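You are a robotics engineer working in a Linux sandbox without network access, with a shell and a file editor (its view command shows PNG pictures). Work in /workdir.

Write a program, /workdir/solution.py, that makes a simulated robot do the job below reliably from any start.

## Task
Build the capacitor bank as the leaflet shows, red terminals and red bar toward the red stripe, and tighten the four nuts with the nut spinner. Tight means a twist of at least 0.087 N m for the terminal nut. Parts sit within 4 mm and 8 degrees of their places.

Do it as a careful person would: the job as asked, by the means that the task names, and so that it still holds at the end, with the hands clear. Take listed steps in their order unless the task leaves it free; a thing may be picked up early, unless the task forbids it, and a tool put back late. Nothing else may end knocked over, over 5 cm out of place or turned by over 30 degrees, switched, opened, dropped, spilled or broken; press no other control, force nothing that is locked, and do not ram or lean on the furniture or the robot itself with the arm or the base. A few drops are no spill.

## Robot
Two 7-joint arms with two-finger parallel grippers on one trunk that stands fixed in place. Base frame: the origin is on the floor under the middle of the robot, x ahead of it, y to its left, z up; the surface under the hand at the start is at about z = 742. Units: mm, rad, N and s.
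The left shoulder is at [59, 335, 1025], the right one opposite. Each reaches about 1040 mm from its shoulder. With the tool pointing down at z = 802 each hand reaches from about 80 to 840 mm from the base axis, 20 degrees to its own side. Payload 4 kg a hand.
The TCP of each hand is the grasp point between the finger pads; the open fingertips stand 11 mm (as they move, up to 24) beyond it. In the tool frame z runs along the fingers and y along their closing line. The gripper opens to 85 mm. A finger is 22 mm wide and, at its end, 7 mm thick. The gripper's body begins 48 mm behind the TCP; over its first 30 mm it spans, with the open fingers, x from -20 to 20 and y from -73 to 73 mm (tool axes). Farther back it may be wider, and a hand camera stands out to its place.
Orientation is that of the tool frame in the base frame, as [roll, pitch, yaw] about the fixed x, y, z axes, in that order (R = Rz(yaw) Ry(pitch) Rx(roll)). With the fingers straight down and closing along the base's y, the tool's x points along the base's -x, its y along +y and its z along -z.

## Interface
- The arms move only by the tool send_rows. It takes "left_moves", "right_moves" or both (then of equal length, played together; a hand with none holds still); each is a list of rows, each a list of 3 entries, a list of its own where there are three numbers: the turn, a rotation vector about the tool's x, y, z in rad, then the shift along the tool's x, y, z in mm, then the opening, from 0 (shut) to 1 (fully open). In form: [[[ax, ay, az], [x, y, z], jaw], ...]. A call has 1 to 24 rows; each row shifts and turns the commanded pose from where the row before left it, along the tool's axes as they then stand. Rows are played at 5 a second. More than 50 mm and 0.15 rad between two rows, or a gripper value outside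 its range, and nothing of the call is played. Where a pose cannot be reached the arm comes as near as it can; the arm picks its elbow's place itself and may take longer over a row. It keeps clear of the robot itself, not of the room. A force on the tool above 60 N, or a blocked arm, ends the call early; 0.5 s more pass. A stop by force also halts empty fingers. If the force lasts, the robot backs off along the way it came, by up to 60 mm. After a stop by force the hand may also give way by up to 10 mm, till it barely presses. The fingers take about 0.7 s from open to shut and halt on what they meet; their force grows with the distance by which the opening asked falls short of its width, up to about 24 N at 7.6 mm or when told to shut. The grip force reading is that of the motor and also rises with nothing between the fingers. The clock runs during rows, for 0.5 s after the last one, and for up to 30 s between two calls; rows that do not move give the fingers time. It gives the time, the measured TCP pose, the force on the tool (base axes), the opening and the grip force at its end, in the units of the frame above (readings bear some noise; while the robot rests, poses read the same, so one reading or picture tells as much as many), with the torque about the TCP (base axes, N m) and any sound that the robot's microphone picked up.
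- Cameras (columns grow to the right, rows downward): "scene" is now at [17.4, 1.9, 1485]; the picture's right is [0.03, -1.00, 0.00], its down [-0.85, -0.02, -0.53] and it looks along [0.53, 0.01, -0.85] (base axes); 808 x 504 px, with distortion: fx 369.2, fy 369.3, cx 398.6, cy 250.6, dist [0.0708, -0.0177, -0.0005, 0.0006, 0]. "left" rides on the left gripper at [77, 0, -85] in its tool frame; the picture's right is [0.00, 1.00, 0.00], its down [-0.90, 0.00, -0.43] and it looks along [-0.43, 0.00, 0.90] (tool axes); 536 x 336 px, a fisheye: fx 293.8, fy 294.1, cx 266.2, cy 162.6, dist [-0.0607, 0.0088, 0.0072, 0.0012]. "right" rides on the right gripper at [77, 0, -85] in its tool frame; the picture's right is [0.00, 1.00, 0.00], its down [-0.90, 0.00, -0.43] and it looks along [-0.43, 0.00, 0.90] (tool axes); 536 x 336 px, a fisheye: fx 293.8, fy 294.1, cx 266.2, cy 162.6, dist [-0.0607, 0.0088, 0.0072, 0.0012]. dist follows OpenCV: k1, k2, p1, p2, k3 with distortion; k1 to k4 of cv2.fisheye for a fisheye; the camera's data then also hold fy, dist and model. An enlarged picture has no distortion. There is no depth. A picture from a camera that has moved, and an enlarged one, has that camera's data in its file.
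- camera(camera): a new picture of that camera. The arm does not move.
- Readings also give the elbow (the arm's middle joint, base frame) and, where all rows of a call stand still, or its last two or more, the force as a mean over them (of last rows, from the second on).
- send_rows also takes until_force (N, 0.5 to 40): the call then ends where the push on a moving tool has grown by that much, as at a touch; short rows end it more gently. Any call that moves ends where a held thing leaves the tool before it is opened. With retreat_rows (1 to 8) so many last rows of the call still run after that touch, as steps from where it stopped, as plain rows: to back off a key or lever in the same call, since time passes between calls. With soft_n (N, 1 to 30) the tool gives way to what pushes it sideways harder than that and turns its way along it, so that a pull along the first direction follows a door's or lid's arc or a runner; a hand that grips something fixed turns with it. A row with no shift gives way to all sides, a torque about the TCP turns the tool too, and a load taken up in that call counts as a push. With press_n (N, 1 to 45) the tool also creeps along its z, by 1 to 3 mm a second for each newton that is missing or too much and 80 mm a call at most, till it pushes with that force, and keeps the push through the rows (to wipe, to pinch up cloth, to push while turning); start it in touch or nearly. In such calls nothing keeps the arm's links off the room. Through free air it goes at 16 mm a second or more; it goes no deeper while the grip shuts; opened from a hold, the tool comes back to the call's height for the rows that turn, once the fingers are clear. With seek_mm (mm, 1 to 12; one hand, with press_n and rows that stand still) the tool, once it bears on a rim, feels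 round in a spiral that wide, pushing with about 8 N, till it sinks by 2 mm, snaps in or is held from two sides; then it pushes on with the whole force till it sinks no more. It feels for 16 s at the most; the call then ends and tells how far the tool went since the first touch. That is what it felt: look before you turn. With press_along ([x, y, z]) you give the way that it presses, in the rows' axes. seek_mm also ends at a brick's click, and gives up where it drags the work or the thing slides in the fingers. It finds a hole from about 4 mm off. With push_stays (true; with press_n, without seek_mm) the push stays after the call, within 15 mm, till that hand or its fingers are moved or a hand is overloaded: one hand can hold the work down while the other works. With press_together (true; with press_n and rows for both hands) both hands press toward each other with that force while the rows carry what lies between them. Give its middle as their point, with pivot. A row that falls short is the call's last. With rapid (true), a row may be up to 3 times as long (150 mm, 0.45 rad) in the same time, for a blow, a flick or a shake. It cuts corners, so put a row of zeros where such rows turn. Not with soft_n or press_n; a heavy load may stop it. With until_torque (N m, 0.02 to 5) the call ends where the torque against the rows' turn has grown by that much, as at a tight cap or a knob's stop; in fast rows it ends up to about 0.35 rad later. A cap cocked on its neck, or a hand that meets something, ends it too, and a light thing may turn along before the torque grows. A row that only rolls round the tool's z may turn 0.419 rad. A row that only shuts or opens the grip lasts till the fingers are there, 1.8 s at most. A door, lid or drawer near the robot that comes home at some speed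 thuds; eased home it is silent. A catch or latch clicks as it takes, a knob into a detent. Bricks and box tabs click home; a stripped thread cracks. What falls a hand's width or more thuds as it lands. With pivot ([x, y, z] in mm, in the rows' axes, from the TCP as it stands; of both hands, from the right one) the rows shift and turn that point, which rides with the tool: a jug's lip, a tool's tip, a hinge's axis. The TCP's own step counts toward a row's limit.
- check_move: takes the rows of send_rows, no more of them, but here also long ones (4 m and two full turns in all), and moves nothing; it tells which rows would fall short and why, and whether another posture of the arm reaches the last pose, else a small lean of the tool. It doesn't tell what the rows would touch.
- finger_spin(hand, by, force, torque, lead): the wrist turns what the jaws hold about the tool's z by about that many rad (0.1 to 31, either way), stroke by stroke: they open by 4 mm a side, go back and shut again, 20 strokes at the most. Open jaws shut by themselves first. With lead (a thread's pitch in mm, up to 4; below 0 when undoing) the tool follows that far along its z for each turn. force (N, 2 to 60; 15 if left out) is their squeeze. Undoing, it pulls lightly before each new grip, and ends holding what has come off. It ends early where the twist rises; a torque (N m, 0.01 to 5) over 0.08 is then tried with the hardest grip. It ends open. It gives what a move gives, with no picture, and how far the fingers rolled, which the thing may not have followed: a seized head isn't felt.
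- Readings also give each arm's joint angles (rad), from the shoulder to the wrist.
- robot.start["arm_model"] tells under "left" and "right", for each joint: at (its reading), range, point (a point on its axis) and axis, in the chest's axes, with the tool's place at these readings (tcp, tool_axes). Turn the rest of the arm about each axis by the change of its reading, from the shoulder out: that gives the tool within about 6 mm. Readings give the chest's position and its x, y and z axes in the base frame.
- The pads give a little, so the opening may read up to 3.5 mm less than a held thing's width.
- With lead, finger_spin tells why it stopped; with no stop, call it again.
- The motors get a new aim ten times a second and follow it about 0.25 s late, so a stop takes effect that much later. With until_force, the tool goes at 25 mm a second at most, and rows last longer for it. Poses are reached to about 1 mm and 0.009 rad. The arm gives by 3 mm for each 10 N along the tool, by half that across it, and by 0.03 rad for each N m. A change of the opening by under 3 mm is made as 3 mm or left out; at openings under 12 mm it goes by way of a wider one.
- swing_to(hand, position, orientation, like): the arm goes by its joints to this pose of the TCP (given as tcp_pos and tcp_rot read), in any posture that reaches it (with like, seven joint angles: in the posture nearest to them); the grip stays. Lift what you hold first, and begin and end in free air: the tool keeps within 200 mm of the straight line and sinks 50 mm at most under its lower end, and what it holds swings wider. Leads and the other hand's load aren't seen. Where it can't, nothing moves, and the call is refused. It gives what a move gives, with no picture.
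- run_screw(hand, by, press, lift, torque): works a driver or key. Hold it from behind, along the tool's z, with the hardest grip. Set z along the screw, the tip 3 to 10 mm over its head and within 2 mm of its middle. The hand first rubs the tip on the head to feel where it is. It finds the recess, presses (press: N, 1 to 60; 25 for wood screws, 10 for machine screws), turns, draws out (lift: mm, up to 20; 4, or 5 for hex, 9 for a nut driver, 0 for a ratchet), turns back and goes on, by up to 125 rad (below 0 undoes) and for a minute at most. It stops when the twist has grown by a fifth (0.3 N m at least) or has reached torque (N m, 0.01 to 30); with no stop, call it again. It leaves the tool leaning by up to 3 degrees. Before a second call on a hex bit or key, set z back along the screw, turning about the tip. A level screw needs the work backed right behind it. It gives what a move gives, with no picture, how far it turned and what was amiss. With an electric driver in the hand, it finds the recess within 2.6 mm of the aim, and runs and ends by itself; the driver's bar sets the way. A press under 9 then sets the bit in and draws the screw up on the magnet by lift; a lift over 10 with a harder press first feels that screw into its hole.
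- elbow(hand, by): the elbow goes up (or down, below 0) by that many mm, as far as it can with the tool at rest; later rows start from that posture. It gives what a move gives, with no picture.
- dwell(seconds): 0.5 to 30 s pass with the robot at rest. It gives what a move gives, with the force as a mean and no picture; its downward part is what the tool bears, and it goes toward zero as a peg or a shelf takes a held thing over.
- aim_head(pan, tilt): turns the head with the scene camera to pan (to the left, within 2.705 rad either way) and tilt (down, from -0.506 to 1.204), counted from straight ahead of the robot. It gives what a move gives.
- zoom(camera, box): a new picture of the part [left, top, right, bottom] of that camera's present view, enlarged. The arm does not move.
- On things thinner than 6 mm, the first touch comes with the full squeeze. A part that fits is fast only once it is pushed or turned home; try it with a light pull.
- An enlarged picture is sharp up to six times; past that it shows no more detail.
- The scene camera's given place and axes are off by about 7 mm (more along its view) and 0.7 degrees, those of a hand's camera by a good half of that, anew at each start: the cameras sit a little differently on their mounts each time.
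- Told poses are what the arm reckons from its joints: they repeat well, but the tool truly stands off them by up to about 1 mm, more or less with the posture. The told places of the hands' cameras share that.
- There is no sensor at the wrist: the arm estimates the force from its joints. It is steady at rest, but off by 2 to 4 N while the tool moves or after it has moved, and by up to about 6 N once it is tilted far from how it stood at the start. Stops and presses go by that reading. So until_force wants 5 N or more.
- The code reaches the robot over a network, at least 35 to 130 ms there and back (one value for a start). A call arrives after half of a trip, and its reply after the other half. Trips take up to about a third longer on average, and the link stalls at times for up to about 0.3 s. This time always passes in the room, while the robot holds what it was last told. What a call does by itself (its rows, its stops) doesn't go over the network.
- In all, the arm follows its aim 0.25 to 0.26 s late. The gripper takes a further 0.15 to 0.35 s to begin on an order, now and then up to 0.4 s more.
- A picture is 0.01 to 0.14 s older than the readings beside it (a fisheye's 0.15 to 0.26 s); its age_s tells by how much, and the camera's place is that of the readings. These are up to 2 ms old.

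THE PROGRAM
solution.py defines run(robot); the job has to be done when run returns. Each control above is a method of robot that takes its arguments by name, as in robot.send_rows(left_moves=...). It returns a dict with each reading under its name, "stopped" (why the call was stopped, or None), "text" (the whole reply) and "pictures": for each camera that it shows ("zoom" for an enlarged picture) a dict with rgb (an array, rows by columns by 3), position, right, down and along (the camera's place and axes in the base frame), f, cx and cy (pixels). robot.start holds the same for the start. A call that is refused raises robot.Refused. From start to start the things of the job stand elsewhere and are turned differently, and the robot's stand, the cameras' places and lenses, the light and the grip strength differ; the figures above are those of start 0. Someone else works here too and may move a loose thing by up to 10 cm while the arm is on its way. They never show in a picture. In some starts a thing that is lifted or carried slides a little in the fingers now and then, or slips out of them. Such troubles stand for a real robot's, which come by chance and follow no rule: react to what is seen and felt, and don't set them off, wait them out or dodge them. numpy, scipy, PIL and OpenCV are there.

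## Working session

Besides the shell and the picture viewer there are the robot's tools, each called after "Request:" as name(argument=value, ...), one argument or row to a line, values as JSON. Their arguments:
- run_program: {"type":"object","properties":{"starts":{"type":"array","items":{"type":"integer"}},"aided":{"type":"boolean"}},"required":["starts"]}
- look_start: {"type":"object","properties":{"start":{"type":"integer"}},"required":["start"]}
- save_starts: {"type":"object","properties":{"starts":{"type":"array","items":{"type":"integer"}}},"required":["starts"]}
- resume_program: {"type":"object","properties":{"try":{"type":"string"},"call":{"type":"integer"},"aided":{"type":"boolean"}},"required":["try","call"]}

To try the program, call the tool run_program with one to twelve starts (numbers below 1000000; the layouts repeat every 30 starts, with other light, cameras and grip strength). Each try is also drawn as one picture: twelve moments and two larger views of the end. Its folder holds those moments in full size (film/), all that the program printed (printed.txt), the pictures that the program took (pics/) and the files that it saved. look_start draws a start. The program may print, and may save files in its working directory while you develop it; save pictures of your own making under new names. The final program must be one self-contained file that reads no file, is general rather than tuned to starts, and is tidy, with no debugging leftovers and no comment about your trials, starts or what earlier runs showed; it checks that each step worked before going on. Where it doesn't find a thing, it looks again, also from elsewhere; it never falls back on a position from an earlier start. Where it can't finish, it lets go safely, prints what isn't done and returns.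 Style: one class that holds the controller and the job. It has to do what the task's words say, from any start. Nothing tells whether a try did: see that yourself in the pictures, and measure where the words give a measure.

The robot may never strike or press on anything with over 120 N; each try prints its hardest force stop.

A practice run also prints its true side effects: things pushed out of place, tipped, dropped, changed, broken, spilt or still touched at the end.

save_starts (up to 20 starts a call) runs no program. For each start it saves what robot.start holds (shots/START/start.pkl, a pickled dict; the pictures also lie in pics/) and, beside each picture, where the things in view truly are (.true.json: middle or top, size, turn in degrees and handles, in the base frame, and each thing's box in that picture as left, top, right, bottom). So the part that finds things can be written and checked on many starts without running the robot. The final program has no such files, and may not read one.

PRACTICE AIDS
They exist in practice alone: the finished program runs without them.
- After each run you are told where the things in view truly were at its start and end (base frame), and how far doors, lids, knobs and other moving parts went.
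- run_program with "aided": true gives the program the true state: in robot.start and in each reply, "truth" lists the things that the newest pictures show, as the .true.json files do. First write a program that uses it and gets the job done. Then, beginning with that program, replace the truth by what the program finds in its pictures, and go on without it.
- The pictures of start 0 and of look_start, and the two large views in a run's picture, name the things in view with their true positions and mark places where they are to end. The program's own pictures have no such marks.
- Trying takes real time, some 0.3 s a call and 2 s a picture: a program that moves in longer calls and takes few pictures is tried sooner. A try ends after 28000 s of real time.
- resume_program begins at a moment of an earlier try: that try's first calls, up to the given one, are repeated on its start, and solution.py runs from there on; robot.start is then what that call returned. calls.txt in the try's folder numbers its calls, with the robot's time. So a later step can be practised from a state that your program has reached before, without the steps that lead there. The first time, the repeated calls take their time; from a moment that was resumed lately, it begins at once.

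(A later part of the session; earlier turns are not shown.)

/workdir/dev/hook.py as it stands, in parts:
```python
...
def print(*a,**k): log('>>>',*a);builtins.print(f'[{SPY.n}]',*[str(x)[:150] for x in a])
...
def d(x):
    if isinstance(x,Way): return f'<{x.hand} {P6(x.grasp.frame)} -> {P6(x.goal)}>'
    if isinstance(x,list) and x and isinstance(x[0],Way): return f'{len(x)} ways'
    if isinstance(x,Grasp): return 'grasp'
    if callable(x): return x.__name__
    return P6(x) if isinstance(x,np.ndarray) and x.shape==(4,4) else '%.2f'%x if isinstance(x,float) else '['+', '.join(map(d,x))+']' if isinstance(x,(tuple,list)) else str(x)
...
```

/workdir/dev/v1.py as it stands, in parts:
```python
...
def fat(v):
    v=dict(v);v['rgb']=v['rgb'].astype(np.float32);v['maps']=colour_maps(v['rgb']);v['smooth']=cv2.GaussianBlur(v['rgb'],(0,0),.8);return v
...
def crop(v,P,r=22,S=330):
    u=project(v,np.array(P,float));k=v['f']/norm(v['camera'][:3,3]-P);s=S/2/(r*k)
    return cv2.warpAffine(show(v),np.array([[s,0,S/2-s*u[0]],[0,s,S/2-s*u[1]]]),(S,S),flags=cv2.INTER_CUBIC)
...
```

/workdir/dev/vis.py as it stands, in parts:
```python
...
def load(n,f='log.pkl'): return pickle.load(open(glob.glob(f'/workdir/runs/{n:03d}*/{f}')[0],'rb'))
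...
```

```bash
cd /workdir && sed -n 860,1260p src/main.py
```

```text
        return self.zoom(hand, np.r_[middle - half, middle + half])

    # Finding things

    def kind(self, name):
        return "fallen " * (name in self.fallen) + kind_of(name)

    def obstacles(self, *but):
        return [(pose, SOLIDS[self.kind(name)]) for name, pose in self.things.items() if name not in but]

    def vacant(self, pose, *but):
        """Whether none of the noted things stands in that place or reaches over it."""
        points = pose[:3, 3] + grid([0], [0], [3, 13])
        return all((clearance(points, *obstacle) > (2, 5)).all() for obstacle in self.obstacles(*but))

    def note(self, name, pose):
        """Notes where a thing stands. What is mounted goes with the plate, and a twin cannot be in the same place."""
        for other in list(self.things):
            if name == "plate" and other in self.mounted:
                self.things[other] = pose @ inv(self.things[name]) @ self.things[other]
            elif {name, other} == set(CAPACITORS) and other not in self.mounted and apart(pose, self.things[other]) < 30:
                del self.things[other]
        self.things[name] = pose
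        self.fallen.discard(name)

    def glimpses(self, name):
        """The places where the head's last picture shows something like that thing."""
        return [pose for score, pose in search(self.overview, kind_of(name), (200, -460), (860, 400), TABLE, 4) if score > 0.45]

    def survey(self, *but):
        """Looks over the mat with the head's camera and notes roughly where the loose things lie."""
        for hand in HANDS:
            self.park(hand)
        self.call("aim_head", pan=0.0, tilt=1.0)
        lens = self.lens["scene"]
        self.overview = self.zoom("scene", np.tile([lens["cx"], lens["cy"]], 2) + lens["f"] * np.array([-0.62, -0.45, 0.62, 0.33]))
        names = [name for name in LOOSE if name not in list(but) + self.mounted + [hold.name for hold in self.held.values()]]
        for name in names:
            self.things.pop(name, None)
        for name in names:
            for pose in [pose for pose in self.glimpses(name) if self.vacant(pose)][:1]:
                self.note(name, pose)

    def blockers(self, name, guess):
        """What may hide the named thing, if it is at guess: the bank's other parts and what the hands hold."""
        shift = guess @ inv(self.things[name]) if name == "plate" and self.mounted else np.eye(4)
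        return ([(shift @ self.things[other], SOLIDS[kind_of(other)]) for other in self.mounted if other != name]
                + [(self.tool(hand) @ hold.frame, SOLIDS[self.kind(hold.name)]) for hand, hold in self.held.items()])

    def measure(self, hand, name, guesses, view, slack):
        """Looks for a thing's edges within twice slack of each guess and notes the best fit; tells whether there was one."""
        kind = kind_of(name)
        turn = {"stud": 0, "nut": 0.27}.get(kind, slack / radius_of(kind))
        spread = np.array([slack, slack, 0 if hand in self.correction else 6, 0, 0, turn])
        wide_spread = spread + np.array([0, 0, 0, 0.06, 0.06, 0]) * (kind == "nut")
        found, best = None, {"nut": 0.77, "stud": 0.77, "spinner": 0.45}.get(kind, 0.65)
        for guess in guesses:
            if best < 0.93:
                axes = flat(*guess[:3, 3], yaw_of(guess))
                pose, agreement = locate([view], kind, guess, spread, wide_spread, axes, self.blockers(name, guess))
                if agreement > best:
                    found, best = pose, agreement
        if found is not None:
            self.note(name, found)
        return found is not None

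    def inspect(self, hand, name, guess=None):
        """Takes a close picture of a thing, at guess or where it is noted, and measures it."""
        kind, guess = kind_of(name), self.things[name] if guess is None else guess
        return self.measure(hand, name, [guess], self.look(hand, middle_of(kind, guess), radius_of(kind) + 12), 2.5)

    def in_sight(self, view, name, pose):
        """Whether no part of the bank stands between the camera and that place."""
        line = np.linspace(pose[:3, 3], view["camera"][:3, 3], 100)
        return all(clearance(line, *blocker).min() > 0.5 for blocker in self.blockers(name, pose))

    def candidates(self, hand, view, name, kind, position, span):
        """Scores and places, within span of position, that look like a thing of that kind and are not taken; the best first.

        A nut may lie on the holder as well as on the mat.
        """
        small, found = "nut" in kind, []
        ignored = [name] if small or "fallen" in kind else [other for other in self.things if name == "plate" or other not in self.mounted]
        for height in (0, HOLDER_TOP) if small and "holder" in self.things else (0,):
            for score, pose in search(view, kind, position[:2] - span, position[:2] + span, self.level[hand] + height, 3 + 7 * small, 2 - small):
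                rests = not height or clearance(pose[:3, 3], self.things["holder"], SOLIDS["holder"]) < 3
                likely = score > 0.85 and self.in_sight(view, name, pose) if small else score > 0.6
                if likely and rests and self.vacant(pose, *ignored):
                    found.append((score, pose))
        return sorted(found, key=lambda entry: -entry[0])

    def recognise(self, hand, name, view, places):
        """Measures an upright thing at one of these places. By their colours alone, a bar's two ends look alike."""
        turns = (0, np.pi) if name in BARS else (0,)
        return self.measure(hand, name, [pose @ flat(0, 0, 0, turn) for pose in places for turn in turns], view, 4)

    def examine(self, hand, name, position):
        """Looks closely from above at what may be the named thing, upright or fallen over; tells whether it is."""
        kind = kind_of(name)
        self.hover(hand, position, 40)
        view = self.look(hand, position, 2 * radius_of(kind) + 20)
        upright, fallen = (self.candidates(hand, view, name, each, position, radius_of(kind)) for each in (kind, "fallen " + kind))
        if self.recognise(hand, name, view, [pose for _, pose in upright + fallen * (kind == "nut")]):
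            return True
        if fallen and fallen[0][0] > max([0.72] + [score for score, _ in upright]):
            self.note(name, fallen[0][1])
            self.fallen.add(name)
            return True
        return False

    def sight(self, hand, name, position):
        """Looks with the hand's camera for a loose thing at or near position; tells whether it was found."""
        kind = kind_of(name)
        self.hover(hand, position)
        view = self.look(hand, np.r_[position[:2], TABLE], 200)
        doubtful = self.candidates(hand, view, name, kind, position, 125)
        if kind != "nut":
            noted = [self.things[name]] if name in self.things else []
            if self.recognise(hand, name, view, noted + [pose for _, pose in doubtful]):
                return hand in self.correction or self.calibrate(hand, name)
            doubtful = []
        if "fallen " + kind in PATCHES:
            doubtful += self.candidates(hand, view, name, "fallen " + kind, position, 125)
        return any(self.examine(hand, name, pose[:3, 3]) for _, pose in doubtful[:4])

    def calibrate(self, hand, name):
        """Finds how the hand's camera sits on its mount by looking at one thing from several poses."""
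        pose = self.things[name]
        first = np.copysign(1.6, roll_of(hand, self.tool(hand)))
        views = []
        for roll, height, tilts in ((first, 1000, [0]), (0, CRUISE, [0.35, -0.35]), (-first, 890, [0])):
            station = above(hand, pose[:3, 3], height, roll)
            self.travel(hand, station)
            for tilt in tilts:
                self.move(hand, station @ frame(turn=(tilt, 0, 0)))
                views.append(self.look(hand, pose[:3, 3], radius_of(name) + 25))
            self.move(hand, station)
        pose, agreement, change = fit(views, name, pose, (10, 10, 10, 0, 0, 0.05), pose, spans=(14, 10, 7, 4, 2, 1, 0.7, 0.7),
                                      camera_spread=(5, 5, 5, 0.01, 0.01, 0.01))
        if agreement < 0.8:
            raise RuntimeError(f"the {name} was not seen alike from all sides")
        self.correction[hand], self.level[hand] = change, pose[2, 3]
        self.note(name, pose)
        return True

    @staticmethod
    def nearer_hand(position, hands=HANDS):
        return min(hands, key=lambda hand: bearing(hand, position)[0] - 250 * (hand == "left"))

    def finds_on_peg(self, name):
        """Looks for a nut on the holder's pegs."""
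        self.find("holder")
        holder = self.things["holder"]
        hand = min(HANDS, key=lambda each: self.tool(each)[2, 3])
        pegs = np.roll(PEGS, -sum(kind_of(other) == "nut" for other in self.mounted))
        return any(self.inspect(hand, name, holder @ flat(x, 0, PEG_TOP)) for x in pegs)

    def finds_on_bank(self, name):
        """Looks from straight above for a loose nut on the bars, between their studs."""
        plate = self.things["plate"]
        top = flat(*self.things["barrier"][:2, 3], plate[2, 3] + BAR_TOP, yaw_of(plate))
        hand = self.nearer_hand(top[:3, 3])
        self.hover(hand, top[:3, 3], MOUNT[0, 3])
        view = self.look(hand, top[:3, 3], 60)
        spots = grid(np.arange(-21, 22), np.r_[-14:-6, 7:15], [0])
        greyness = np.max([sample(view["maps"]["grey"] ** 2, project(view, place(top, spots[:, None] + ring))).mean(axis=1)
                           for ring, _ in (circle(0, 0, radius, NUT_HEIGHT, 0.7) for radius in (1.8, 4))], axis=0)
        pose = top @ flat(*spots[greyness.argmax()])
        if greyness.max() > 0.68 and not self.recognise(hand, name, view, [pose]):
            self.note(name, pose)
            self.fallen.add(name)
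        return name in self.things

    def seen_near(self, name, poses, hands=HANDS):
        return any(self.sight(self.nearer_hand(pose[:3, 3], hands), name, pose[:3, 3]) for pose in poses)

    def sweep(self, name, hints, last, hands=HANDS):
        """Looks for a thing at the hinted places, and then all over the mat, outward from its last place if it has one."""
        spots = [flat(*spot) for spot in grid(np.arange(280, 701, 140), np.arange(300, -261, -140), [TABLE])]
        middle = last[0] if last else np.mean(spots, axis=0)
        if not self.seen_near(name, hints + sorted(spots, key=lambda spot: apart(spot, middle)), hands):
            raise RuntimeError(f"the {name} is nowhere to be seen")

    def find_nut(self, name):
        """Locates a loose nut. Before it is sought off the pegs, the spinner is measured, since its steel looks the same."""
        last = [self.things.pop(name)] if name in self.things else []
        if last or not self.finds_on_peg(name):
            self.find("spinner")
            if not (self.seen_near(name, last) or self.finds_on_bank(name) or self.finds_on_peg(name)):
                self.sweep(name, [self.things["holder"], self.things["plate"]], last)

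    def find(self, name, hands=HANDS):
        """Locates a loose thing: where it was last seen, else where the head sees it, else anywhere on the mat."""
        last = [self.things[name]] if name in self.things else []
        if name in STUDS:
            self.find_nut(name)
        elif not self.seen_near(name, last, hands):
            if name != "plate":
                self.things.pop(name, None)
            self.survey(name)
            self.sweep(name, self.glimpses(name), last, hands)

    # Handling things

    def room(self, name, tool, opening):
        """How much room the gripper has, in that pose, to all but the named thing and what lies under its fingertips."""
        points = place(tool, solid_points(gripper_solids(opening)))
        lowest = points[:, 2].min()
        return min([100] + [clearance(points, pose, [solid for solid in solids if pose[2, 3] + solid[5] > lowest]).min()
                            for pose, solids in self.obstacles(name)])

    def plan(self, name, pose, ways):
        """The merit of the best of these ways of taking a thing from that pose, and that way, if any is possible."""
        options = [(-np.inf, None)]
        for hand, grasp, goal in ways:
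            taking = pose @ grasp.frame
            ease = min(ease_of(hand, taking), ease_of(hand, goal), 0.6)
            if ease > 0:
                ease = min(ease, self.room(name, taking, grasp.opening) / 15)
            if ease > 0:
                ease = min(ease, self.room(name, taking, max(grasp.width - 3, 0)) / 15, self.room(name, goal, grasp.width + 7) + 2)
            if ease > 0:
                drawbacks = grasp.drawback + 0.2 * self.misses[name, hand, id(grasp)] + 0.2 * (hand == "right")
                options.append((ease - drawbacks - 0.02 * abs(roll_of(hand, taking) - roll_of(hand, goal)), Way(hand, grasp, goal)))
        return max(options, key=lambda option: option[0])

    def free_places(self, name, righted=True):
        """The freest poses on the bare mat, within reach of both hands, in which the thing can be left."""
        kind = self.kind(name)
        attitude = RIGHTED[kind] if righted and kind in RIGHTED else lying(kind)
        outline = place(attitude, solid_points(SOLIDS[kind])) * (1, 1, 0)
        spots = [spot for spot in grid(np.arange(300, 601, 30), np.arange(-180, 151, 30), [TABLE])
                 if max(bearing(hand, spot)[0] for hand in HANDS) < reach(CRUISE) - 20]
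        poses = [flat(*spot, yaw) for spot in spots for yaw in np.arange(8) * np.pi / 4]
        points = np.array([place(pose, outline) for pose in poses])
        room = np.min([clearance(points + (0, 0, 2), *obstacle).min(axis=1) for obstacle in self.obstacles(name)], axis=0)
        freedom = np.minimum(room, 60) * sample(self.overview["maps"]["mat"], project(self.overview, points)).mean(axis=1) ** 4
        return [poses[index] @ attitude for index in np.argsort(-freedom)[:64] if freedom[index] > 3]

    def pick(self, name, way):
        """Takes a thing that has just been found."""
        hand, grasp, _ = way
        over = 40 if name in self.fallen else top_of(kind_of(name)) - place(grasp.frame, (0, 0, fingertip(grasp.width)))[2] + 8
        self.use(hand)
        self.opening[hand] = grasp.opening
        self.misses[name, hand, id(grasp)] += 1
        self.travel(hand, self.things[name] @ grasp.frame)
        self.move(hand, backed(self.things[name] @ grasp.frame, over + 20))
        if name not in self.fallen and not self.inspect(hand, name):
            raise RuntimeError(f"the {name} is not where it was")
        goal = self.things[name] @ grasp.frame
        self.settle(hand, backed(goal, over))
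        if self.approach(hand, goal) > 2:
            raise RuntimeError(f"the fingers met something on their way to the {name}")
        self.settle(hand, goal)
        width = self.grip(hand, 0)
        if not grasp.width / 3 < width < grasp.width + 2.7 or (name in STUDS and NUT_HEIGHT + 0.7 < width < 8.9):
            raise RuntimeError(f"the fingers did not get hold of the {name}")
        self.misses[name, hand, id(grasp)] -= 1
        if name == "spinner" and self.spinner_home is None:
            self.spinner_home = self.things[name]
        if self.kind(name) == "fallen nut":
            grasp = EDGE_GRASPS[width < 7.5]
        del self.things[name]
        self.held[hand] = Hold(name, inv(grasp.frame), min(width, grasp.width))
        self.move(hand, lifted(self.tool(hand), over + 10), 15)
        self.check_hold(hand)

    def check_hold(self, hand):
        """Measures how the held thing sits in the fingers, and returns its frame in the tool's frame."""
        hold, tool = self.held[hand], self.tool(hand)
        if hold.name in self.fallen:
            return hold.frame
        kind, guess = kind_of(hold.name), tool @ hold.frame
        views = [self.look(hand, middle_of(kind, guess), radius_of(kind) + 12)]
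        spreads = (1.0, 0.7, 1.0, 0.005, 0.01, 0.02), (1.5, 0.5, 4, 0.005, 0.01 if kind == "spinner" else 0.06, 0.015)
        if self.drives(hand):
            views.append(self.look(hand, place(guess, (120, 0, 0)), 28))
            spreads = (0.3, 0.5, 0, 0.008, 0.02, 0.004), (1, 0.5, 0, 0.015, 0.04, 0.004)
        pose, agreement = locate(views, kind, guess, *spreads, tool @ frame((0, 0, 12)))
        if agreement > 0.55:
            self.held[hand] = hold._replace(frame=inv(tool) @ pose)
        return self.held[hand].frame

    def release(self, hand, wider):
        """Opens the fingers that much wider than what they held, which is then noted on the table below."""
        name, held_frame, width = self.held.pop(hand)
        pose = self.tool(hand) @ held_frame
        self.note(name, flat(*pose[:2, 3], self.level[hand], yaw_of(pose)) @ lying(kind_of(name)))
        self.grip(hand, width + wider)

    def let_go(self, hand, wider):
        self.release(hand, wider)
        self.move(hand, backed(self.tool(hand), 45), 15)

    def put_down(self, hand, pose):
        """Sets the held thing on the mat in that pose."""
        self.travel(hand, pose @ inv(self.held[hand].frame))
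        self.move(hand, lifted(pose @ inv(self.held[hand].frame), 30))
        goal = pose @ inv(self.check_hold(hand))
        self.move(hand, lifted(goal, 8), 15)
        self.approach(hand, lifted(goal, -6), 6, 2)
        self.let_go(hand, 14)

    def lay_aside(self, hand):
        """Sets what the hand holds on a free part of the mat."""
        name, held_frame, width = self.held[hand]

        def ease(pose):
            return min(ease_of(hand, pose @ inv(held_frame)), self.room(name, pose @ inv(held_frame), width + 14) / 15)

        self.survey(name, "holder")
        places = [pose for pose in self.free_places(name) if ease(pose) > 0]
        if not places:
            raise RuntimeError(f"there is no room for the {name}")
        self.put_down(hand, max(places, key=ease))

    def relocate(self, name, ways):
        """Sets a thing that has fallen over, or lies awkwardly, down where one of these ways can begin."""
        self.survey(name, "holder")
        kind = self.kind(name)
        for grasps in (GRASPS, MAKESHIFT_GRASPS):
            rights, options = name in self.fallen and grasps is GRASPS, [(-np.inf, None, None)]
            for pose in self.free_places(name, rights):
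                merit, way = self.plan(name, self.things[name], ways_to(kind, [pose], grasps))
                if way and not rights:
                    merit += self.plan(name, pose, ways_to(kind, [pose]) if name in self.fallen else ways)[0]
                options.append((merit, way, pose))
            _, way, pose = max(options, key=lambda option: option[0])
            if way:
                self.pick(name, way)
                return self.put_down(way.hand, pose)
        raise RuntimeError(f"neither hand can get at the {name}")

    def relocate_nut(self, name):
        """Picks up a nut that stands on its edge or lies in a tight spot, and lays it flat on the mat."""
        self.survey(name, "holder")
        for grasps in (GRASPS, MAKESHIFT_GRASPS):
            way = self.plan(name, self.things[name], ways_to(self.kind(name), [self.things[name]], grasps))[1]
            if way:
                self.pick(name, way)
                return self.lay_aside(way.hand)
        raise RuntimeError(f"neither hand can get at the {name}")

    def fetch(self, name, ways):
        """Gets a thing into a hand for the best of these ways, and returns that way."""
        for _ in range(5):
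            self.find(name)
            way = name not in self.fallen and self.plan(name, self.things[name], ways)[1]
            if way:
                self.pick(name, way)
                return way
            if name in STUDS:
                self.relocate_nut(name)
            else:
                self.relocate(name, ways)
        raise RuntimeError(f"the {name} will not stand within reach")

    # Building the bank

    def seats(self, name):
        """The poses in which a part sits rightly in the bank."""
        plate = self.things["plate"]
        if name in CAPACITORS:
            return [plate @ flat(RINGS[CAPACITORS.index(name)], 0, PLATE_TOP)]
        height = plate[2, 3] + PLATE_TOP
        if name == "barrier":
            first, second = (self.things[capacitor][:2, 3] for capacitor in CAPACITORS)
            yaw = np.arctan2(*(second - first)[::-1])
            return [flat(*(first + second) / 2, height + CAN_TOP, yaw + turn) for turn in (0, np.pi)]
        barrier = self.things["barrier"]
        yaw = yaw_of(barrier) + np.pi * (np.cos(yaw_of(barrier) - yaw_of(plate)) < 0) + np.pi * BARS.index(name)
        return [flat(*barrier[:2, 3], height + COLLAR_TOP, yaw) @ flat(0, ROWS[0], 0)]

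    def stud(self, nut):
        """The frame on the tip of the stud that a nut belongs on."""
        plate = self.things["plate"]
        return flat(*self.things["barrier"][:2, 3], plate[2, 3], yaw_of(plate)) @ flat(*STUDS[nut], PLATE_TOP + STUD_TOP)

    def sees(self, hand, goal, names):
        """Measures the named things of the bank from over goal, a little aside so that what is held does not hide them."""
        stations = [goal @ frame(shift) for shift in ((-70, 0, 0), (-50, 70, 0), (-50, -70, 0), (0, 80, 0), (0, -80, 0))]
        missing = list(names)
        for station in sorted(stations, key=lambda pose: bearing(hand, pose[:3, 3])[0] > reach(self.cruise(hand))):
            self.travel(hand, station)
            missing = [name for name in missing if not self.inspect(hand, name)]
            if not missing:
                return True
        return False

    def aim(self, hand, goal, names):
        if not self.sees(hand, goal, names):
            raise RuntimeError(f"the {' or the '.join(names)} is not seen in its place")

    def confirm(self, hand, name, seat):
        """Looks whether a part that was let go of here sits in its seat; if so, it counts as mounted."""
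        last_seen, self.things[name] = self.things[name], seat
        if not (self.inspect(hand, name) or self.sees(hand, self.tool(hand), [name])):
            self.things[name] = last_seen
        elif apart(seat, self.things[name]) < 3.5 and (name in STUDS or abs(yaw_of(inv(seat) @ self.things[name])) < np.radians(7.5)):
            self.mounted.append(name)
```

```bash
cd /workdir && sed -n 1260,1645p src/main.py
```

```text
            self.mounted.append(name)
        return name in self.mounted

    def already_in(self, name, seat):
        """Whether a part that slipped out over the bank has come down in its seat."""
        if name not in self.things or apart(self.things[name], seat) > 20:
            return False
        hand = self.nearer_hand(seat[:3, 3])
        self.hover(hand, seat[:3, 3], 60)
        return self.confirm(hand, name, seat)

    def insert(self, hand, seat):
        """Lowers the held part into its seat."""
        name = self.held[hand].name
        entry = SEATING[kind_of(name)][0]
        self.travel(hand, seat @ inv(self.held[hand].frame))
        for _ in range(3):
            self.move(hand, lifted(seat @ inv(self.held[hand].frame), entry + 18), 25)
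            goal = seat @ inv(self.check_hold(hand))
            self.settle(hand, lifted(goal, entry + 2.5))
            if self.approach(hand, lifted(goal, -3)) > 5.5:
                self.play(hand, [self.tool(hand)] * 3, press_n=8, seek_mm=3)
            if self.tool(hand)[2, 3] - goal[2, 3] < 2.5:
                return
        self.move(hand, lifted(self.tool(hand), entry + 18), 10)
        raise RuntimeError(f"the {name} would not go into its place")

    def install(self, name):
        """Takes a part from the mat and sets it into the bank."""
        kind = kind_of(name)
        if self.already_in(name, self.seats(name)[0]):
            return
        hand, grasp, goal = self.fetch(name, ways_to(kind, self.seats(name)))
        self.aim(hand, goal, {"capacitor": ["plate"], "barrier": CAPACITORS}.get(kind, ["barrier"]))
        seat = min(self.seats(name), key=lambda pose: norm(turn_of(inv(goal) @ pose @ grasp.frame)))
        self.insert(hand, seat)
        self.let_go(hand, SEATING[kind][1])
        if not self.confirm(hand, name, seat):
            raise RuntimeError(f"the {name} does not sit in its place")

    def turn(self, hand, tip, by, step, wobble=0.0, **options):
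        """Turns the hand clockwise about tip from where it stands, step rad a row; tip spirals out by wobble and in again."""
        parts = np.linspace(0, 1, 3 + int(abs(by) / step))[1:]
        shifts = wobble * np.sin(np.pi * parts) * np.array([np.cos(3.6 * by * parts), np.sin(3.6 * by * parts), 0 * parts])
        return self.play(hand, [self.tool(hand) @ frame(tip + shift, (0, 0, by * part)) @ frame(-tip)
                                for part, shift in zip(parts, shifts.T)], **options)

    def turn_from(self, hand, start):
        """How far the hand has turned clockwise since start."""
        return (yaw_of(start) - yaw_of(self.tool(hand)) + 0.4) % (2 * np.pi) - 0.4

    def nut_ways(self, nut):
        """The ways of holding a nut midway through half a turn on its stud, the fingers' short side toward the next stud."""
        stud, ways = self.stud(nut), []
        for hand in HANDS:
            outward = wrap(yaw_of(stud) + np.copysign(np.pi / 2, STUDS[nut][1]) - bearing(hand, stud[:3, 3])[1])
            roll, aside = (outward, -NUT_ASIDE) if abs(outward) < np.pi / 2 else (wrap(outward + np.pi), NUT_ASIDE)
            ways += [Way(hand, grasp, rolled(hand, stud[:3, 3], roll, inv(grasp.frame)[:3, 3]))
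                     for grasp in GRASPS["nut"] if np.isclose(inv(grasp.frame)[0, 3], aside)]
        return ways

    def start_nut(self, nut):
        """Takes a nut, sets it on its stud and gives it its first two half turns with the fingers."""
        if self.already_in(nut, lifted(self.stud(nut), -2)):
            return
        if self.held:
            self.lay_spinner_back()
        hand, _, goal = self.fetch(nut, self.nut_ways(nut))
        first, last = np.clip(roll_of(hand, goal) + np.array([np.pi, -np.pi]) / 2, -2.9, 2.9)
        self.things["stud"] = self.stud(nut)
        self.aim(hand, rolled(hand, goal[:3, 3], first, np.zeros(3)), ["stud"])
        stud = self.things.pop("stud")
        start = rolled(hand, stud[:3, 3], first, self.held[hand].frame[:3, 3])
        self.travel(hand, start)
        self.move(hand, lifted(start, 25))
        if self.check_hold(hand)[2, 2] > -0.99:
            raise RuntimeError(f"the {nut} sits askew in the fingers")
        tip = self.held[hand].frame[:3, 3]
        start = rolled(hand, stud[:3, 3], first, tip)
        self.settle(hand, lifted(start, 3))
        self.approach(hand, lifted(start, -4), 5)
        self.play(hand, [lifted(start, self.tool(hand)[2, 3] - start[2, 3])] * 3, press_n=5)
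        self.turn(hand, tip, first - last, 0.24, press_n=5, until_torque=0.25)
        self.turned[nut] = self.turn_from(hand, start)
        again = lifted(start, self.tool(hand)[2, 3] - start[2, 3])
        self.release(hand, 5)
        self.move(hand, lifted(self.tool(hand), 9))
        self.turn(hand, tip, -self.turn_from(hand, start), 0.38)
        self.settle(hand, lifted(again, 7))
        if self.approach(hand, again, 6) < 2 and self.grip(hand, 0) > 8:
            self.turn(hand, tip, first - last, 0.24, press_n=5, until_torque=0.25)
            self.turned[nut] += self.turn_from(hand, start)
        self.grip(hand, 15)
        self.move(hand, lifted(self.tool(hand), 30), 15)
        if not self.confirm(hand, nut, lifted(stud, -2)):
            raise RuntimeError(f"the {nut} is not on its stud")

    def straighten(self, name):
        """Turns a capacitor back in its ring, since turning its nuts drags it clockwise.

        Before the tightening it is set a little the other way; after it only the play of the whole bank is left.
        """
        target, near_enough, most = np.radians((0, 4, 3) if self.tight else (3, 2, 12))
        nuts = [nut for row in ROWS for nut in STUDS if STUDS[nut] == (RINGS[CAPACITORS.index(name)], row)]
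        grasps = [downward(0, 0, 62 + fingertip(50), yaw) for yaw in (0, np.pi)]
        hand, grasp = max(((hand, grasp) for hand in HANDS for grasp in grasps),
                          key=lambda option: ease_of(option[0], self.seats(name)[0] @ option[1]) + 0.1 * (option[0] == "left"))
        self.use(hand)
        self.opening[hand] = 64
        for tries_left in (2, 1, 0):
            self.aim(hand, self.seats(name)[0] @ grasp, ["plate"] + nuts)
            plate, first, second = self.things["plate"], *(self.things[nut][:2, 3] for nut in nuts)
            twist = wrap(np.arctan2(*(second - first)[::-1]) - np.pi / 2 - yaw_of(plate))
            if abs(twist - target) < near_enough or (not tries_left and abs(twist) < np.radians(7.5)):
                return
            if tries_left:
                middle = flat(*(first + second) / 2, plate[2, 3] + PLATE_TOP, yaw_of(plate))
                before, after = (middle @ flat(0, 0, 0, half * np.clip(twist - target, -most, most)) @ grasp for half in (0.5, -0.5))
                self.travel(hand, before)
                self.settle(hand, lifted(before, 45))
                if self.approach(hand, before) < 2:
                    self.settle(hand, before)
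                    self.grip(hand, 0)
                    self.play(hand, between(self.tool(hand), after, 5, 0.03))
                    self.grip(hand, 64)
                self.move(hand, lifted(self.tool(hand), 55), 15)
        raise RuntimeError(f"the {name} stands turned in its ring")

    # The nut spinner: one hand, the server, picks it up by its collar; the other, the driver, takes its handle from behind.

    def drives(self, hand):
        return hand in self.held and self.held[hand].name == "spinner" and self.held[hand].frame[2, 0] > 0.7

    def serving_pose(self, server, back=0.0):
        """The server's level pose while the spinner, socket down and beside the bank, changes hands; or that many mm behind it."""
        y = -80 if self.things["plate"][1, 3] > -25 else 30
        return backed(downward(410, y, TABLE + 288, SIDE[server] * np.radians(100)) @ frame(turn=(0, -np.pi / 2, 0)), back)

    def waiting_pose(self, server):
        """The server's downward pose before and after that, clear of the driver."""
        return self.serving_pose(server, 250) @ frame(turn=(0, np.pi / 2, 0))

    def hand_over(self, taker, grasp, goal):
        """Shuts the taker's fingers on the spinner at goal; only if they have it, the other hand lets go and draws back."""
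        giver = other_hand(taker)
        if self.approach(taker, goal) > 5:
            raise RuntimeError("the fingers met something on their way to the spinner")
        self.settle(taker, goal)
        if abs(self.grip(taker, 0) - grasp.width) > 4:
            raise RuntimeError("the spinner did not change hands")
        self.held[taker] = Hold(self.held.pop(giver).name, inv(grasp.frame), self.width(taker))
        self.grip(giver, grasp.opening)
        self.move(giver, backed(self.tool(giver), 70), 20)

    def take_spinner(self):
        """Gets the spinner into the driver's hand, and returns that hand."""
        for hand in filter(self.drives, HANDS):
            return hand
        distance = {hand: bearing(hand, self.things["plate"][:3, 3])[0] for hand in HANDS}
        driver = "left" if distance["left"] < max(590, distance["right"]) else "right"
        server = other_hand(driver)
        self.fetch("spinner", [Way(server, GRASPS["spinner"][0], self.waiting_pose(server))])
        self.travel(server, self.waiting_pose(server))
        self.move(server, self.serving_pose(server))
        spinner = self.tool(server) @ self.check_hold(server)
        grasp = min(DRIVING_GRASPS, key=lambda option: abs(roll_of(driver, spinner @ option.frame)))
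        self.opening[driver] = grasp.opening
        self.travel(driver, backed(spinner @ grasp.frame, 75))
        self.move(driver, backed(spinner @ grasp.frame, 75))
        self.hand_over(driver, grasp, spinner @ grasp.frame)
        self.move(server, self.waiting_pose(server))
        self.park(server)
        return driver

    def give_spinner_back(self, driver):
        """Hands the spinner back to the server, which lays it where it lay or, if it cannot reach there, aside."""
        server, grasp = other_hand(driver), GRASPS["spinner"][0]
        spinner = self.serving_pose(server) @ inv(grasp.frame)
        self.use(driver)
        self.travel(driver, spinner @ inv(self.held[driver].frame))
        self.move(driver, spinner @ inv(self.check_hold(driver)))
        self.opening[server] = grasp.opening
        self.travel(server, self.waiting_pose(server))
        self.move(server, self.serving_pose(server, 70))
        self.hand_over(server, grasp, self.serving_pose(server))
        self.park(driver)
        self.move(server, self.waiting_pose(server))
        if ease_of(server, self.spinner_home @ grasp.frame) > 0:
            self.put_down(server, self.spinner_home)
        else:
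            self.lay_aside(server)

    def lay_spinner_back(self):
        """Sees to it that the spinner lies where it lay."""
        for hand in filter(self.drives, HANDS):
            self.give_spinner_back(hand)
        for _ in range(3):
            self.find("spinner")
            miss = inv(self.spinner_home) @ self.things["spinner"]
            if norm(miss[:3, 3]) < 25 and abs(yaw_of(miss)) < 0.25:
                return
            self.put_down(self.fetch("spinner", ways_to("spinner", [self.spinner_home])).hand, self.spinner_home)
        raise RuntimeError("the spinner is not back in its place")

    # Tightening

    def note_idle_twist(self, hand):
        self.idle_twists[hand].append(self.readings[hand + "_wrist_torque"][2])

    def twist(self, hand):
        """The twist on the spinner: its noisy reading less what that reads without a load."""
        return self.readings[hand + "_wrist_torque"][2] - np.mean(self.idle_twists[hand])

    def tip(self, hand):
        """The middle of the socket's rim in the tool's frame."""
        return place(self.held[hand].frame, SPINNER_TIP)

    def rim_height(self, hand):
        """How far the socket's rim is above the bars."""
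        return place(self.tool(hand), self.tip(hand))[2] - self.things["plate"][2, 3] - BAR_TOP

    def gap(self, nut):
        """How far a nut is still above its bar, going by how far it has been turned."""
        return max(THREAD - self.turned[nut], 0) / (2 * np.pi)

    def feel_length(self, hand):
        """Sets the socket on the red bar's tab, to feel how far the spinner stands out; pictures do not show that well."""
        tab = place(self.seats("red bar")[0], TAB_TIP)
        self.travel(hand, rolled(hand, tab, WOUND_ROLL, self.tip(hand)))
        self.check_hold(hand)
        goal = rolled(hand, tab, WOUND_ROLL, self.tip(hand))
        self.move(hand, lifted(goal, 18), 15)
        if self.approach(hand, lifted(goal, -15), 6, 3) < 1:
            raise RuntimeError("the socket did not meet the bar's tab")
        self.play(hand, [self.tool(hand)] * 4, press_n=PUSH)
        longer = self.rim_height(hand) - TAB_TIP[2] + BAR_THICKNESS
        self.held[hand] = self.held[hand]._replace(frame=frame((0, 0, longer)) @ self.held[hand].frame)

    def proves_tight(self, hand, nut, start):
        """Turns on in small steps until the twist's mean is clearly high or low; it takes more to believe it of a nut that is not yet due."""
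        twists = []
        while len(twists) < 30 and self.turn_from(hand, start) < STROKE + 0.2:
            self.turn(hand, self.tip(hand), 0.04, 0.1, press_n=PUSH + 3)
            twists.append(self.twist(hand))
            early = self.turned[nut] + self.turn_from(hand, start) < THREAD + 0.3
            if len(twists) >= 7 and np.mean(twists[-7:]) > TIGHT + 0.12 * early:
                print(f"Tightened {nut} with {np.mean(twists[-7:]):.2f} N m.")
                return True
            if len(twists) >= 4 and np.mean(twists[-4:]) < 0.1:
                break
        return False

    def draw_off(self, hand):
        """Lifts the socket off the nut, rocking it within its play: while it bears on the nut's corners, it takes the bank along.

        Two pictures tell whether the bank has stayed down; if not, it is set down again.
        """
        tip, parts = self.tip(hand), np.linspace(0, 1, 22)[1:]
        for turn in (-SLACK, -0.08, 0.16, -0.08) + (-0.12, 0.24, -0.12) * 3:
            self.turn(hand, tip, turn, 0.1, press_n=PUSH)
            bottom = self.tool(hand)
            socket = place(bottom, tip)
            before = self.look(hand, socket, 40)
            self.play(hand, [lifted(bottom, 4 + 13 * part) @ frame(tip, (0, 0, 0.07 * np.sin(6 * np.pi * part))) @ frame(-tip) for part in parts])
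            if rise_between(before, self.look(hand, socket, 40), socket) < 5:
                return
            self.play(hand, between(self.tool(hand), bottom, 4, 1))
        raise RuntimeError("the socket does not come off the nut")

    def stroke(self, hand, nut, start):
        """Sets the socket on the nut and turns until the stroke ends or the nut is tight; tells whether the socket sat as it should.

        If it stands on the nut, it circles a little to find the flats; till then it turns a loose nut by friction.
        """
        self.approach(hand, lifted(start, -13), 5, 2)
        for _ in range(5):
            left, wobble = STROKE - self.turn_from(hand, start), 1.2 * (self.rim_height(hand) > NUT_HEIGHT / 2)
            if nut not in self.tight and left > 0.2:
                limit = float(np.clip(TIGHT + 0.04 - self.twist(hand), 0.1, 0.4))
                if self.turn(hand, self.tip(hand), left, 0.25, wobble, press_n=PUSH, until_torque=limit) and self.proves_tight(hand, nut, start):
                    self.tight.append(nut)
        self.turned[nut] += self.turn_from(hand, start) - SLACK
        rim = self.rim_height(hand)
        self.draw_off(hand)
        self.play(hand, between(self.tool(hand), lifted(self.tool(hand), 8), 8, 1))
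        self.note_idle_twist(hand)
        return abs(rim) < 2 or (self.gap(nut) > 0 and abs(rim - self.gap(nut) - NUT_HEIGHT) < 2)

    def tighten(self, nut):
        """Runs a started nut down with the spinner until it is tight, measuring nut and spinner anew every few strokes."""
        if nut not in self.mounted:
            self.start_nut(nut)
        hand = self.take_spinner()
        self.use(hand)
        for _ in range(8):
            self.feel_length(hand)
            self.things[nut][2, 3] = self.things["plate"][2, 3] + BAR_TOP + self.gap(nut)
            if not self.sees(hand, rolled(hand, self.things[nut][:3, 3], WOUND_ROLL, self.tip(hand)), [nut]):
                self.mounted.remove(nut)
                raise RuntimeError(f"the {nut} is not seen on its stud")
            over_nut = np.r_[self.things[nut][:2, 3], self.stud(nut)[2, 3] + 4]
            self.travel(hand, rolled(hand, over_nut, WOUND_ROLL, self.tip(hand)))
            self.check_hold(hand)
            start = rolled(hand, over_nut, WOUND_ROLL, self.tip(hand))
            for height in (15, 10, 6, 3):
                self.move(hand, lifted(start, height))
                self.note_idle_twist(hand)
            for _ in range(5):
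                sound = self.stroke(hand, nut, start)
                if nut in self.tight:
                    return
                if not sound:
                    break
                self.turn(hand, self.tip(hand), -self.turn_from(hand, start), 0.38)
                self.move(hand, lifted(start, 1))
                self.note_idle_twist(hand)
        self.give_spinner_back(hand)
        raise RuntimeError(f"the {nut} would not get tight")

    # The job

    def prepare(self):
        """Looks over the table, fits both hands' cameras to the empty plate, and the head's camera to theirs."""
        for hand in reversed(HANDS):
            self.find("plate", [hand])
        self.survey()
        position, camera = self.things["plate"][:3, 3], self.overview["camera"]
        score, glimpse = search(self.overview, "plate", position[:2] - 25, position[:2] + 25, position[2])[0]
        if score > 0.45:
            self.correction["scene"] = inv(camera) @ frame(position - glimpse[:3, 3]) @ camera
            self.survey()

    def clear_hands(self):
        """Takes both hands aside, empty ones first, and has them lay down whatever they hold but the spinner's handle."""
        for hand in HANDS:
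            if hand not in self.held and self.tool(hand)[2, 3] < PARKED - 10:
                if not self.opening[hand]:
                    self.grip(hand, self.width(hand) + 10)
                self.play(hand, between(self.tool(hand), backed(self.tool(hand), 70), 20, 0.13))
        for hand in sorted(HANDS, key=lambda each: (each in self.held, -self.tool(each)[2, 2])):
            if self.tool(hand)[2, 2] > -0.9 and self.tool(hand)[2, 3] > CRUISE + 40:
                self.move(hand, self.waiting_pose(hand))
            self.park(hand)
        for hand in HANDS:
            if hand in self.held and not self.drives(hand):
                self.lay_aside(hand)

    def finish(self):
        """Leaves both hands empty and clear of everything."""
        self.clear_hands()
        if self.held:
            self.lay_spinner_back()
        for hand in HANDS:
            self.park(hand)

    def attempt(self, trials, step, *arguments):
        """Tries a step, beginning afresh after each trouble; tells whether it worked."""
        for trial in range(trials):
            try:
                if trial:
                    self.clear_hands()
                if trial and step not in (self.prepare, self.finish):
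                    self.find("plate")
                step(*arguments)
                return True
            except (RuntimeError, self.robot.Refused) as trouble:
                print("Trouble:", trouble)
        return False

    def work(self):
        steps = [("finding the plate", 4, self.prepare)]
        steps += [(f"mounting the {name}", 8, self.install, name) for name in CAPACITORS + ("barrier",) + BARS]
        steps += [(f"starting {nut}", 8, self.start_nut, nut) for nut in STUDS]
        straightening = [(f"straightening the {name}", 2, self.straighten, name) for name in CAPACITORS]
        steps += straightening + [(f"tightening {nut}", 8, self.tighten, nut) for nut in STUDS]
        steps += [("laying the spinner back", 8, self.lay_spinner_back)] + straightening
        while steps and self.attempt(*steps[0][1:]):
            steps.pop(0)
        undone = [step[0] for step in steps] + ([] if self.attempt(4, self.finish) else ["clearing the hands"])
        print("Not done: " + "; ".join(undone) if undone else "The bank is built and its four nuts are tight.")


def run(robot):
    Builder(robot).work()
```

```bash
cd /workdir && ls runs/028_start21/*.pkl | tr '\n' ' ' | sed 's#runs/028_start21/##g'; echo; cat > dev/w1.py <<'E'
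from v1 import *
ims=[]
for c in (283,287,319,323,343,347):
    try: d=pickle.load(open(f'/workdir/runs/028_start21/c{c:04d}.pkl','rb'))
    except Exception as e:
        print(c,e); continue
    ims.append(crop(fat(d[0]),np.array([490,10,835.]),50,500))
ims+= [np.zeros((500,500,3),np.uint8)]*(6-len(ims))
cv2.imwrite('/tmp/r.png',np.vstack([np.hstack(ims[:3]),np.hstack(ims[3:])]))
E
cd dev && python3 w1.py
```

```text
c0283.pkl c0319.pkl c0343.pkl c0367.pkl c0391.pkl c0415.pkl c0439.pkl f0287_nut.pkl f0323_nut.pkl f0347_nut.pkl f0371_nut.pkl f0395_nut.pkl f0419_nut.pkl f0443_nut.pkl state131.pkl state169.pkl state205.pkl state241.pkl state448.pkl state449.pkl state65.pkl state97.pkl 
287 [Errno 2] No such file or directory: '/workdir/runs/028_start21/c0287.pkl'
323 [Errno 2] No such file or directory: '/workdir/runs/028_start21/c0323.pkl'
347 [Errno 2] No such file or directory: '/workdir/runs/028_start21/c0347.pkl'
```

```bash
cd /workdir && grep -n "pkl" dev/hook.py; cat > dev/w1.py <<'E'
from v1 import *
ims=[]
for c in ('c0283','f0287_nut','c0319','f0323_nut','c0343','f0347_nut'):
    d=pickle.load(open(f'/workdir/runs/028_start21/{c}.pkl','rb'))
    v=d[0] if c[0]=='c' else d[0][0]
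    ims.append(crop(fat(v),np.array([490,10,835.]),50,500))
cv2.imwrite('/tmp/r.png',np.vstack([np.hstack(ims[:3]),np.hstack(ims[3:])]))
E
cd dev && python3 w1.py
```

```text
51:        if r[1]<.8: pickle.dump(([slim(v) for v in views],kind,guess,spread,wide,axes,blockers,r),open(tag+'.pkl','wb'))
52:        elif os.path.exists(tag+'.pkl'): os.remove(tag+'.pkl')
59:        pickle.dump((slim(view),hand,name,position,span,self.level[hand],dict(self.things),list(self.mounted),SPY.truth),open(f'c{n:04d}.pkl','wb'));cv2.imwrite(f'c{n:04d}.jpg',show(view))
88:    pickle.dump(s,open(f'state{SPY.n}.pkl','wb'));log(f'=== MARK {tag} call {SPY.n} t {SPY.t} r {real()-T0:.0f}')
92:    b=Builder.__new__(Builder);b.__dict__.update(pickle.load(open(glob.glob(f'/workdir/runs/{run_}*/state{n}.pkl')[0],'rb')))
99:    cv2.imwrite(f's{SPY.n:04d}_{tag}.png',show(v));pickle.dump(slim(v),open(f's{SPY.n:04d}_{tag}.pkl','wb'));return v
123:        if r>0 or SAVE_ALL: pickle.dump((slim(before),slim(after),middle),open(f'r{SPY.n:04d}.pkl','wb'))
```

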